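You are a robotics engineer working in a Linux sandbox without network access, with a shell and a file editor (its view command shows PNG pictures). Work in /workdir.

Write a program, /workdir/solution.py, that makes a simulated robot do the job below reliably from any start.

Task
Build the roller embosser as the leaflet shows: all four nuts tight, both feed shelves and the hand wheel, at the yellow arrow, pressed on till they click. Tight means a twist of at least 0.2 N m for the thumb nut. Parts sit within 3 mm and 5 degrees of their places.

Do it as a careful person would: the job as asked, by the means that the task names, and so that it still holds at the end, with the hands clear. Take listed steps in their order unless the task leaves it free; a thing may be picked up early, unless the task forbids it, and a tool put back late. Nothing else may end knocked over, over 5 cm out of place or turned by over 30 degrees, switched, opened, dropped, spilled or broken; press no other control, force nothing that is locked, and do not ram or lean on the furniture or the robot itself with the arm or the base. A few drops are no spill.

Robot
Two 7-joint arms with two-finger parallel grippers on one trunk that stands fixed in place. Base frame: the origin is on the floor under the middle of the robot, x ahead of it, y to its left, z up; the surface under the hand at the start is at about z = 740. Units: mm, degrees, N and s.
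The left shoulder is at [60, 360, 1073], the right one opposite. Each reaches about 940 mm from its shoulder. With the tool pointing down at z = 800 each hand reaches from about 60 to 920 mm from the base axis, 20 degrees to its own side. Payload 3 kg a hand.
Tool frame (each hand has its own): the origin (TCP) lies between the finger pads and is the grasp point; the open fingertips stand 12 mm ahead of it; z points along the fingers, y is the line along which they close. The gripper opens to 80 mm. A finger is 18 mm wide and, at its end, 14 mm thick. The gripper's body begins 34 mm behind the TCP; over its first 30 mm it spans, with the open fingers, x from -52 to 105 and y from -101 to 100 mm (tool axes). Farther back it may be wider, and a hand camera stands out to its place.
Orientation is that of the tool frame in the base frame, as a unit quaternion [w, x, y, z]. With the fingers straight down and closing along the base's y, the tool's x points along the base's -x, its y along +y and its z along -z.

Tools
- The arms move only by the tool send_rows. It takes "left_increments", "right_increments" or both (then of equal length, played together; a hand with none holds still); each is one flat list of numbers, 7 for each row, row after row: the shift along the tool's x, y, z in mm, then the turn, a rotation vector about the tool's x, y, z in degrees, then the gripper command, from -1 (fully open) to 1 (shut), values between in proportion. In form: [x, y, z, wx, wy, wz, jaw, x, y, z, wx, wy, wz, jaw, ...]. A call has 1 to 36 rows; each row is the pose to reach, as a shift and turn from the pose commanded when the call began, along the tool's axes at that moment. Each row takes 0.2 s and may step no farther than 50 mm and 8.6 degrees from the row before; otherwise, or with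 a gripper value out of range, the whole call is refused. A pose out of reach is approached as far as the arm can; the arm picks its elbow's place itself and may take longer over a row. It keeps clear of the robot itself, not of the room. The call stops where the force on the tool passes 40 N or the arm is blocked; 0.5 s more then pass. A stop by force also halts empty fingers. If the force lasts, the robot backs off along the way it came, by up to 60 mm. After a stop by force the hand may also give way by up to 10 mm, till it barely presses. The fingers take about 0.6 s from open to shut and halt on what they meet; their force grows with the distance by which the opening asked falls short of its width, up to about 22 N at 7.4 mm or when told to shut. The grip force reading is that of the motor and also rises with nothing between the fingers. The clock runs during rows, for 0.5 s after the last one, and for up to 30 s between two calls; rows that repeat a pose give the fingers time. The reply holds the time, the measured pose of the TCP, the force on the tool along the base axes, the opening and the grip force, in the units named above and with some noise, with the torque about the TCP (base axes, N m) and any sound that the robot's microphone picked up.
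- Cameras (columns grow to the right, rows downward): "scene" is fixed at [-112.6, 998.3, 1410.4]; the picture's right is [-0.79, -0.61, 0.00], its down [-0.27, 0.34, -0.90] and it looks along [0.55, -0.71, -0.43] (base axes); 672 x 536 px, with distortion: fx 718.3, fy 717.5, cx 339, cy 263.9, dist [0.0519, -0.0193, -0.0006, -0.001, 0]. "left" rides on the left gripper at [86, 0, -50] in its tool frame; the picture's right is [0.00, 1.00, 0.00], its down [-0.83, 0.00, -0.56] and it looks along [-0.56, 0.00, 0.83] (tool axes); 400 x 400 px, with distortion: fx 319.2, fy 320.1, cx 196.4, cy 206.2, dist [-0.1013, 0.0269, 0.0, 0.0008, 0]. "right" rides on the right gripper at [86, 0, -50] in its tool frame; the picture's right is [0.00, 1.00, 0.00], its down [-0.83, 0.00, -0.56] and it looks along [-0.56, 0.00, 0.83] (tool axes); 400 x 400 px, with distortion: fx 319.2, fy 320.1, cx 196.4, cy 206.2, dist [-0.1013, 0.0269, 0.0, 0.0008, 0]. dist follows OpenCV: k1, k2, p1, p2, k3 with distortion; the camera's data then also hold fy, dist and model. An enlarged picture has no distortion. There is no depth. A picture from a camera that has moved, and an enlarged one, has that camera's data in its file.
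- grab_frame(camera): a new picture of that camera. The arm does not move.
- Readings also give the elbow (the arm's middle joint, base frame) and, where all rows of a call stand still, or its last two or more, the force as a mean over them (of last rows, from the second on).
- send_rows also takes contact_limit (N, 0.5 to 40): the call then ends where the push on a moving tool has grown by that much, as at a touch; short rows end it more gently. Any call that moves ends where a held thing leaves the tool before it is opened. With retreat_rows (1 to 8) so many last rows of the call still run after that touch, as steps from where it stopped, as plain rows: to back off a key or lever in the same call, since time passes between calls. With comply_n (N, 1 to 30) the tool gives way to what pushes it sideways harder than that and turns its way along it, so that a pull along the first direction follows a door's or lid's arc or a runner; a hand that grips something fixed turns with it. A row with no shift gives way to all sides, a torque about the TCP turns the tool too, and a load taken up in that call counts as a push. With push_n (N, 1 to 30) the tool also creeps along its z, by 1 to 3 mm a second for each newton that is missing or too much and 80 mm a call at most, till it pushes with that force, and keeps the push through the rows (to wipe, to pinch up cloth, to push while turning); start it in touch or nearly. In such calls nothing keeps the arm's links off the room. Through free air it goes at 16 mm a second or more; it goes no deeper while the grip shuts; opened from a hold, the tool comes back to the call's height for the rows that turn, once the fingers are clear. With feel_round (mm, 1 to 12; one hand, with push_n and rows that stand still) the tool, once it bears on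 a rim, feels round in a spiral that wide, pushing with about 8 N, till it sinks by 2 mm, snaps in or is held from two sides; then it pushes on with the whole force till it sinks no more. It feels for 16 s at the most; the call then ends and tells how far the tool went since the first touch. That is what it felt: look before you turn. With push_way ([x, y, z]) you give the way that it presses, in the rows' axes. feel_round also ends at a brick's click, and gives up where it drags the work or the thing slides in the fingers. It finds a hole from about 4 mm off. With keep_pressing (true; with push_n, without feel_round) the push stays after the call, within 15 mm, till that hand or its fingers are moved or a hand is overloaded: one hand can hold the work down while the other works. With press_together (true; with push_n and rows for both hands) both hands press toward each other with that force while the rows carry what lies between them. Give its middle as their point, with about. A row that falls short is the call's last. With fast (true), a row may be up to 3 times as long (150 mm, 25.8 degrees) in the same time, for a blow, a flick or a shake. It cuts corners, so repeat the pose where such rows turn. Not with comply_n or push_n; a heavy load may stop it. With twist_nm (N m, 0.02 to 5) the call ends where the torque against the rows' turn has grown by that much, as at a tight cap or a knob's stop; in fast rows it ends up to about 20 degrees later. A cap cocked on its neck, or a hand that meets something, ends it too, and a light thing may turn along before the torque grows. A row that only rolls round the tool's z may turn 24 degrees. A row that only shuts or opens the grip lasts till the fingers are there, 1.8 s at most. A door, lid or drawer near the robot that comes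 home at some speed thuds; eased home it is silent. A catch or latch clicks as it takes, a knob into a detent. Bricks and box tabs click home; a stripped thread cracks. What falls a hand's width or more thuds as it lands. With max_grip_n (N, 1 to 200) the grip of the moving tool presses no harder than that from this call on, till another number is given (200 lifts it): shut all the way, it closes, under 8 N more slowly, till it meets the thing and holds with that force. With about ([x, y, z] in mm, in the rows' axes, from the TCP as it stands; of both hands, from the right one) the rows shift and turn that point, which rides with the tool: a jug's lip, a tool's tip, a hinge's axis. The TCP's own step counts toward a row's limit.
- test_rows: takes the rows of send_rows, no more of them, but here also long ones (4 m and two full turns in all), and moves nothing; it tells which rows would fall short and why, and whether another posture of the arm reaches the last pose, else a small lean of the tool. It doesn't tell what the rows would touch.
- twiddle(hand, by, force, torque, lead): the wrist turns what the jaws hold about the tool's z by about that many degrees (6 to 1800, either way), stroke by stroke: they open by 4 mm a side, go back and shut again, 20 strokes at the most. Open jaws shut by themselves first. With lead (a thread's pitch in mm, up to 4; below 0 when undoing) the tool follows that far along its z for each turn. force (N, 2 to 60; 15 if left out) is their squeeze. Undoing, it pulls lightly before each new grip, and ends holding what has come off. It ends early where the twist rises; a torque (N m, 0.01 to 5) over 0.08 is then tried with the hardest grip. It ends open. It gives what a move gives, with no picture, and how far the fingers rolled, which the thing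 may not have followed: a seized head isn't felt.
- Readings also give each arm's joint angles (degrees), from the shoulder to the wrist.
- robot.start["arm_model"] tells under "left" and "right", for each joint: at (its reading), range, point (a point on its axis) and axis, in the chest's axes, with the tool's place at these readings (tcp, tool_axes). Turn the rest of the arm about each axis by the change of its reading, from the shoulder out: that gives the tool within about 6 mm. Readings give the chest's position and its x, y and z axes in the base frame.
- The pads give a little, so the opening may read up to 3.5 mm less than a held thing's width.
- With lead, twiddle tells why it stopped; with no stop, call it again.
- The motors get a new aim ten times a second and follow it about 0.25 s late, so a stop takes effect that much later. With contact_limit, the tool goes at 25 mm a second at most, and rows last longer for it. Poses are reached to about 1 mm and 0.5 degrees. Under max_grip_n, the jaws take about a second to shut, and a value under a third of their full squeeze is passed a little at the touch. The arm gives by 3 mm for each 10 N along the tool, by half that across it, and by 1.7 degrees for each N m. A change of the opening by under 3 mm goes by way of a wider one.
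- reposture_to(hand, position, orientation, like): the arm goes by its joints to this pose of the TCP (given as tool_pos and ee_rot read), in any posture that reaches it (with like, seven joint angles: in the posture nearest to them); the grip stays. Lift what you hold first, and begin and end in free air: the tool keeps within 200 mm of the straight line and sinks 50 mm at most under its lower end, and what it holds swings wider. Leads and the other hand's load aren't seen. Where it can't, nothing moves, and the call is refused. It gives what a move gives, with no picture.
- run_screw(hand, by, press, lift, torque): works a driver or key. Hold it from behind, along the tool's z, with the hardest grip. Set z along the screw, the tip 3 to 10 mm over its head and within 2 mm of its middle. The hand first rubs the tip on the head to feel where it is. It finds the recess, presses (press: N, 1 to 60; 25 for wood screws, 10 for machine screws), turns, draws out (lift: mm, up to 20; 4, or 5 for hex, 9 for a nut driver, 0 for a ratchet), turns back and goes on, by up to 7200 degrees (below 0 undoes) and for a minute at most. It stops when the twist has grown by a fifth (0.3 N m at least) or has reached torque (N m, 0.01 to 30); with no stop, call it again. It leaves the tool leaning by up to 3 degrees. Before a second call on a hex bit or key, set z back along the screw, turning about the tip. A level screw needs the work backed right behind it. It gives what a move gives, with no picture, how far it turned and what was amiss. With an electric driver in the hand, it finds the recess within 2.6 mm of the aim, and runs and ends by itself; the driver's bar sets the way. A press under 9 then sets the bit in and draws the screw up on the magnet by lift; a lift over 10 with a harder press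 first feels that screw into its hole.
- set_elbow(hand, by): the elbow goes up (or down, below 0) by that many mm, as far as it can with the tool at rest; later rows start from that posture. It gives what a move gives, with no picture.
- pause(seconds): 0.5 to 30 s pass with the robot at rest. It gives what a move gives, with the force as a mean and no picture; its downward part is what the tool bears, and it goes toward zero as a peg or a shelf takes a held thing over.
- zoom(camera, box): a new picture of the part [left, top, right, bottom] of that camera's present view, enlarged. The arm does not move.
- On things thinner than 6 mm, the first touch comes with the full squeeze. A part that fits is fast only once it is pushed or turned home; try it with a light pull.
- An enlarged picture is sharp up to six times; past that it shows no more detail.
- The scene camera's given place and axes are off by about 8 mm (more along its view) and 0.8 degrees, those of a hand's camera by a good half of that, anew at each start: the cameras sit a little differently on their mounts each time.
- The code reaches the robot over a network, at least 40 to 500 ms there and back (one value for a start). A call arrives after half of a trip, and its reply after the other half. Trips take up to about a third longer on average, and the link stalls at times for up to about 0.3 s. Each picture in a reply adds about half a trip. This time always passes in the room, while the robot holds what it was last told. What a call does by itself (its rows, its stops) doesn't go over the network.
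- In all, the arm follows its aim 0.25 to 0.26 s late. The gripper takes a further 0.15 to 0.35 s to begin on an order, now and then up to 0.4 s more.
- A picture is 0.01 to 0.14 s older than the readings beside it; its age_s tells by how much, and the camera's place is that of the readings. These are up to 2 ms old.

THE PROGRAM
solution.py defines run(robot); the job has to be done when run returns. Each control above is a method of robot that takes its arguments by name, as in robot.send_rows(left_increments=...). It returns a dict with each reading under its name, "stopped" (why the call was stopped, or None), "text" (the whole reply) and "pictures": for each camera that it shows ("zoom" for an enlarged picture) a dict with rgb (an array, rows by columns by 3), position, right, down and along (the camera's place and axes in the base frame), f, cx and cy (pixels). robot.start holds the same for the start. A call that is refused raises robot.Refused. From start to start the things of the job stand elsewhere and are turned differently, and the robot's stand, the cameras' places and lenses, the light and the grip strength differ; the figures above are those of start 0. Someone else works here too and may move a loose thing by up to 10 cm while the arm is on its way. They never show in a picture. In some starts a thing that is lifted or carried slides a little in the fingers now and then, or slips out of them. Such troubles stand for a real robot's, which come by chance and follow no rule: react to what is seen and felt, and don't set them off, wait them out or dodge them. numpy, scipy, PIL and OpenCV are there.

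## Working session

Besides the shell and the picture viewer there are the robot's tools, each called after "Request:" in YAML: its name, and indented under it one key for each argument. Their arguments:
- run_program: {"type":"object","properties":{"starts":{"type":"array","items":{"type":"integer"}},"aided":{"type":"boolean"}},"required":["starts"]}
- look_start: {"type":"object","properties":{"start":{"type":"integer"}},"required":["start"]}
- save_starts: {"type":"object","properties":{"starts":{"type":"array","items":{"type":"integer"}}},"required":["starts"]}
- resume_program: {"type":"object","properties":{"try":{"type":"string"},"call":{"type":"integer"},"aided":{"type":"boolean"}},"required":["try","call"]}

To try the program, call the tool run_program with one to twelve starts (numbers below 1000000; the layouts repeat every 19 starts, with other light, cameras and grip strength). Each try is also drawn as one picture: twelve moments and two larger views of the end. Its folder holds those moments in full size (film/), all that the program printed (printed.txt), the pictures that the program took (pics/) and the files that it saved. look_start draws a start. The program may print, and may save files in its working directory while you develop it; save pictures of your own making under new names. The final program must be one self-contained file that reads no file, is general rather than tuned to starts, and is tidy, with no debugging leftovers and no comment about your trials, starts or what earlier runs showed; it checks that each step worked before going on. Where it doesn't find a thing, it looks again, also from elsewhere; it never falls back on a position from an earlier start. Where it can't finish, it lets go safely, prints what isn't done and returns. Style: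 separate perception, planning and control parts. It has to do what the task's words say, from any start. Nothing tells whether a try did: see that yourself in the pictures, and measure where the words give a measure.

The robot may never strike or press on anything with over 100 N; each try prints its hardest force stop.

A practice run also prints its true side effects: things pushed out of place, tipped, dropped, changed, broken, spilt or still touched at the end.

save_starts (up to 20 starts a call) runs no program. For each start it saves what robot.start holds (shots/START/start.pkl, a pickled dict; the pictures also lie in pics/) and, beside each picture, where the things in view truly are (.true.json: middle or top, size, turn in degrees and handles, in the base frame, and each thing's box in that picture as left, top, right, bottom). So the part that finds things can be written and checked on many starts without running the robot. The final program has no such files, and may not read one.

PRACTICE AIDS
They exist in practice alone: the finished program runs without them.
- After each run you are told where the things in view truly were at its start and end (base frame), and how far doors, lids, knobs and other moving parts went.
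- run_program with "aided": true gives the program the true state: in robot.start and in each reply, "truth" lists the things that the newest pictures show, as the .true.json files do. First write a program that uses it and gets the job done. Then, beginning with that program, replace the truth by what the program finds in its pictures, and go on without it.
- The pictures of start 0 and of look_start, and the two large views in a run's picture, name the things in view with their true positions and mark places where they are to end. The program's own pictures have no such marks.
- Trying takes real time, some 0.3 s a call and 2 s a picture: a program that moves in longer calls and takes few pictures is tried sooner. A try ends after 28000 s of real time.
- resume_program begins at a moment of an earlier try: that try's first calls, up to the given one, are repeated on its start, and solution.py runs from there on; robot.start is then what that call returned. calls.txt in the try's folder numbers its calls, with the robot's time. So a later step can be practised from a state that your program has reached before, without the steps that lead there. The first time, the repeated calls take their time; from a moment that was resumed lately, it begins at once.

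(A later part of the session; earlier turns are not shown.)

Request:
resume_program:
  try: "033_start92"
  call: 1339
  aided: true

```text
start 92: the program ran to its end; ended at 4119 s after 747 calls; force stops 0; side effects: none; picture: runs/034_start92/film.png
truly, at the start (base frame, mm): embosser base middle [559.0, -53.0, 800.0], turned 103.0 degrees; black foot block middle [605.0, 423.0, 758.0], turned -75.0 degrees; white bearing block middle [709.0, 176.0, 763.0], turned -5.0 degrees; red pressure block middle [803.0, 257.0, 746.0], turned 122.0 degrees; black foot block middle [890.0, 351.0, 758.0], turned 14.0 degrees; white bearing block middle [570.0, 265.0, 763.0], turned -60.0 degrees; red pressure block middle [686.0, 333.0, 754.0], turned 74.0 degrees; grey rubber roller middle [469.0, -342.0, 767.0], turned -175.0 degrees; pink star roller middle [535.0, -347.0, 767.0], turned -175.0 degrees; bridge plate middle [682.0, -412.0, 762.0], turned 174.0 degrees; cream feed shelf middle [442.0, 345.0, 777.0], turned 90.0 degrees; cream feed shelf middle [434.0, 150.0, 781.0], turned 112.0 degrees; thumb nut middle [743.0, -63.0, 748.0], turned 97.0 degrees; thumb nut middle [666.0, 151.0, 756.0], turned -87.0 degrees; thumb nut middle [598.0, 125.0, 756.0], turned 90.0 degrees; thumb nut middle [517.0, 121.0, 756.0], turned 116.0 degrees
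truly, at the end (base frame, mm): embosser base middle [555.0, -47.0, 800.0], turned 101.0 degrees; black foot block middle [572.0, -126.0, 776.0], turned 101.0 degrees; white bearing block middle [540.0, 32.0, 809.0], turned -79.0 degrees; red pressure block middle [572.0, -126.0, 830.0], turned -79.0 degrees; black foot block middle [540.0, 32.0, 776.0], turned -79.0 degrees; white bearing block middle [572.0, -126.0, 809.0], turned 101.0 degrees; red pressure block middle [539.0, 32.0, 830.0], turned -78.0 degrees; bridge plate middle [555.0, -48.0, 850.0], turned -78.0 degrees; cream feed shelf middle [597.0, -38.0, 783.0], turned 101.0 degrees; cream feed shelf middle [513.0, -56.0, 783.0], turned 101.0 degrees; thumb nut middle [546.0, -131.0, 852.0], turned 166.0 degrees; thumb nut middle [514.0, 26.0, 852.0], turned -129.0 degrees; thumb nut middle [565.0, 37.0, 852.0], turned 68.0 degrees; thumb nut middle [597.0, -120.0, 852.0], turned 76.0 degrees; black hand wheel middle [535.0, 58.0, 819.0], turned 11.0 degrees
(546, -131) right grip 22.8 yaw 145.0 CW [-0.11, -0.1, -0.09, -0.06, 0.01, 0.05, 0.11, 0.09, 0.11, 0.14, 0.19, 0.16, 0.14, 0.16] held 0.111 yaw 144.0
   CCW [0.03, -0.03, -0.07, 0.0, 0.03, -0.02, -0.03, -0.03, -0.04, 0.01, -0.01, 0.0, -0.01, 0.01, -0.03, -0.02] yaw 166.0
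(514, 26) right grip 23.5 yaw -131.0 CW [0.12, 0.11, 0.13, 0.1, 0.1, 0.06, 0.11, 0.11, 0.05, -0.01, 0.1, 0.04, 0.02, 0.02] held 0.024 yaw -131.0
   CCW [-0.04, 0.09, 0.05, 0.14, 0.04, 0.11, 0.13, 0.12, 0.11, 0.12, 0.24, 0.27, 0.01, -0.08, 0.01, -0.05] yaw -130.0
(565, 36) right grip 22.7 yaw 60.0 CW [0.03, 0.06, -0.0, 0.02, -0.03, 0.01, 0.03, 0.06, -0.03, -0.0, -0.1, -0.03, -0.05, -0.07] held -0.049 yaw 62.0
   CCW [-0.05, -0.06, -0.07, -0.03, -0.09, -0.04, 0.03, 0.01, -0.04, -0.01, -0.03, -0.01, 0.02, 0.04, 0.03, 0.04] yaw 68.0
(597, -120) right grip 22.9 yaw 43.0 CW [-0.05, -0.06, -0.07, 0.03, -0.08, -0.02, -0.16, -0.06, -0.11, -0.09, -0.06, -0.12, -0.1, -0.11] held -0.124 yaw 49.0
   CCW [-0.09, -0.1, -0.09, -0.08, -0.04, -0.08, -0.02, -0.01, -0.0, -0.02, -0.01, -0.02, -0.01, -0.02, -0.01, -0.02] yaw 76.0
```

```bash
cd /workdir && cp tmp/final_032.py solution.py && cmp solution.py runs/033_start92/solution.py && cmp solution.py runs/032_start76/solution.py && echo "final restored, identical to the tried file"; grep -c "^def run" solution.py
```

```text
final restored, identical to the tried file
1
```

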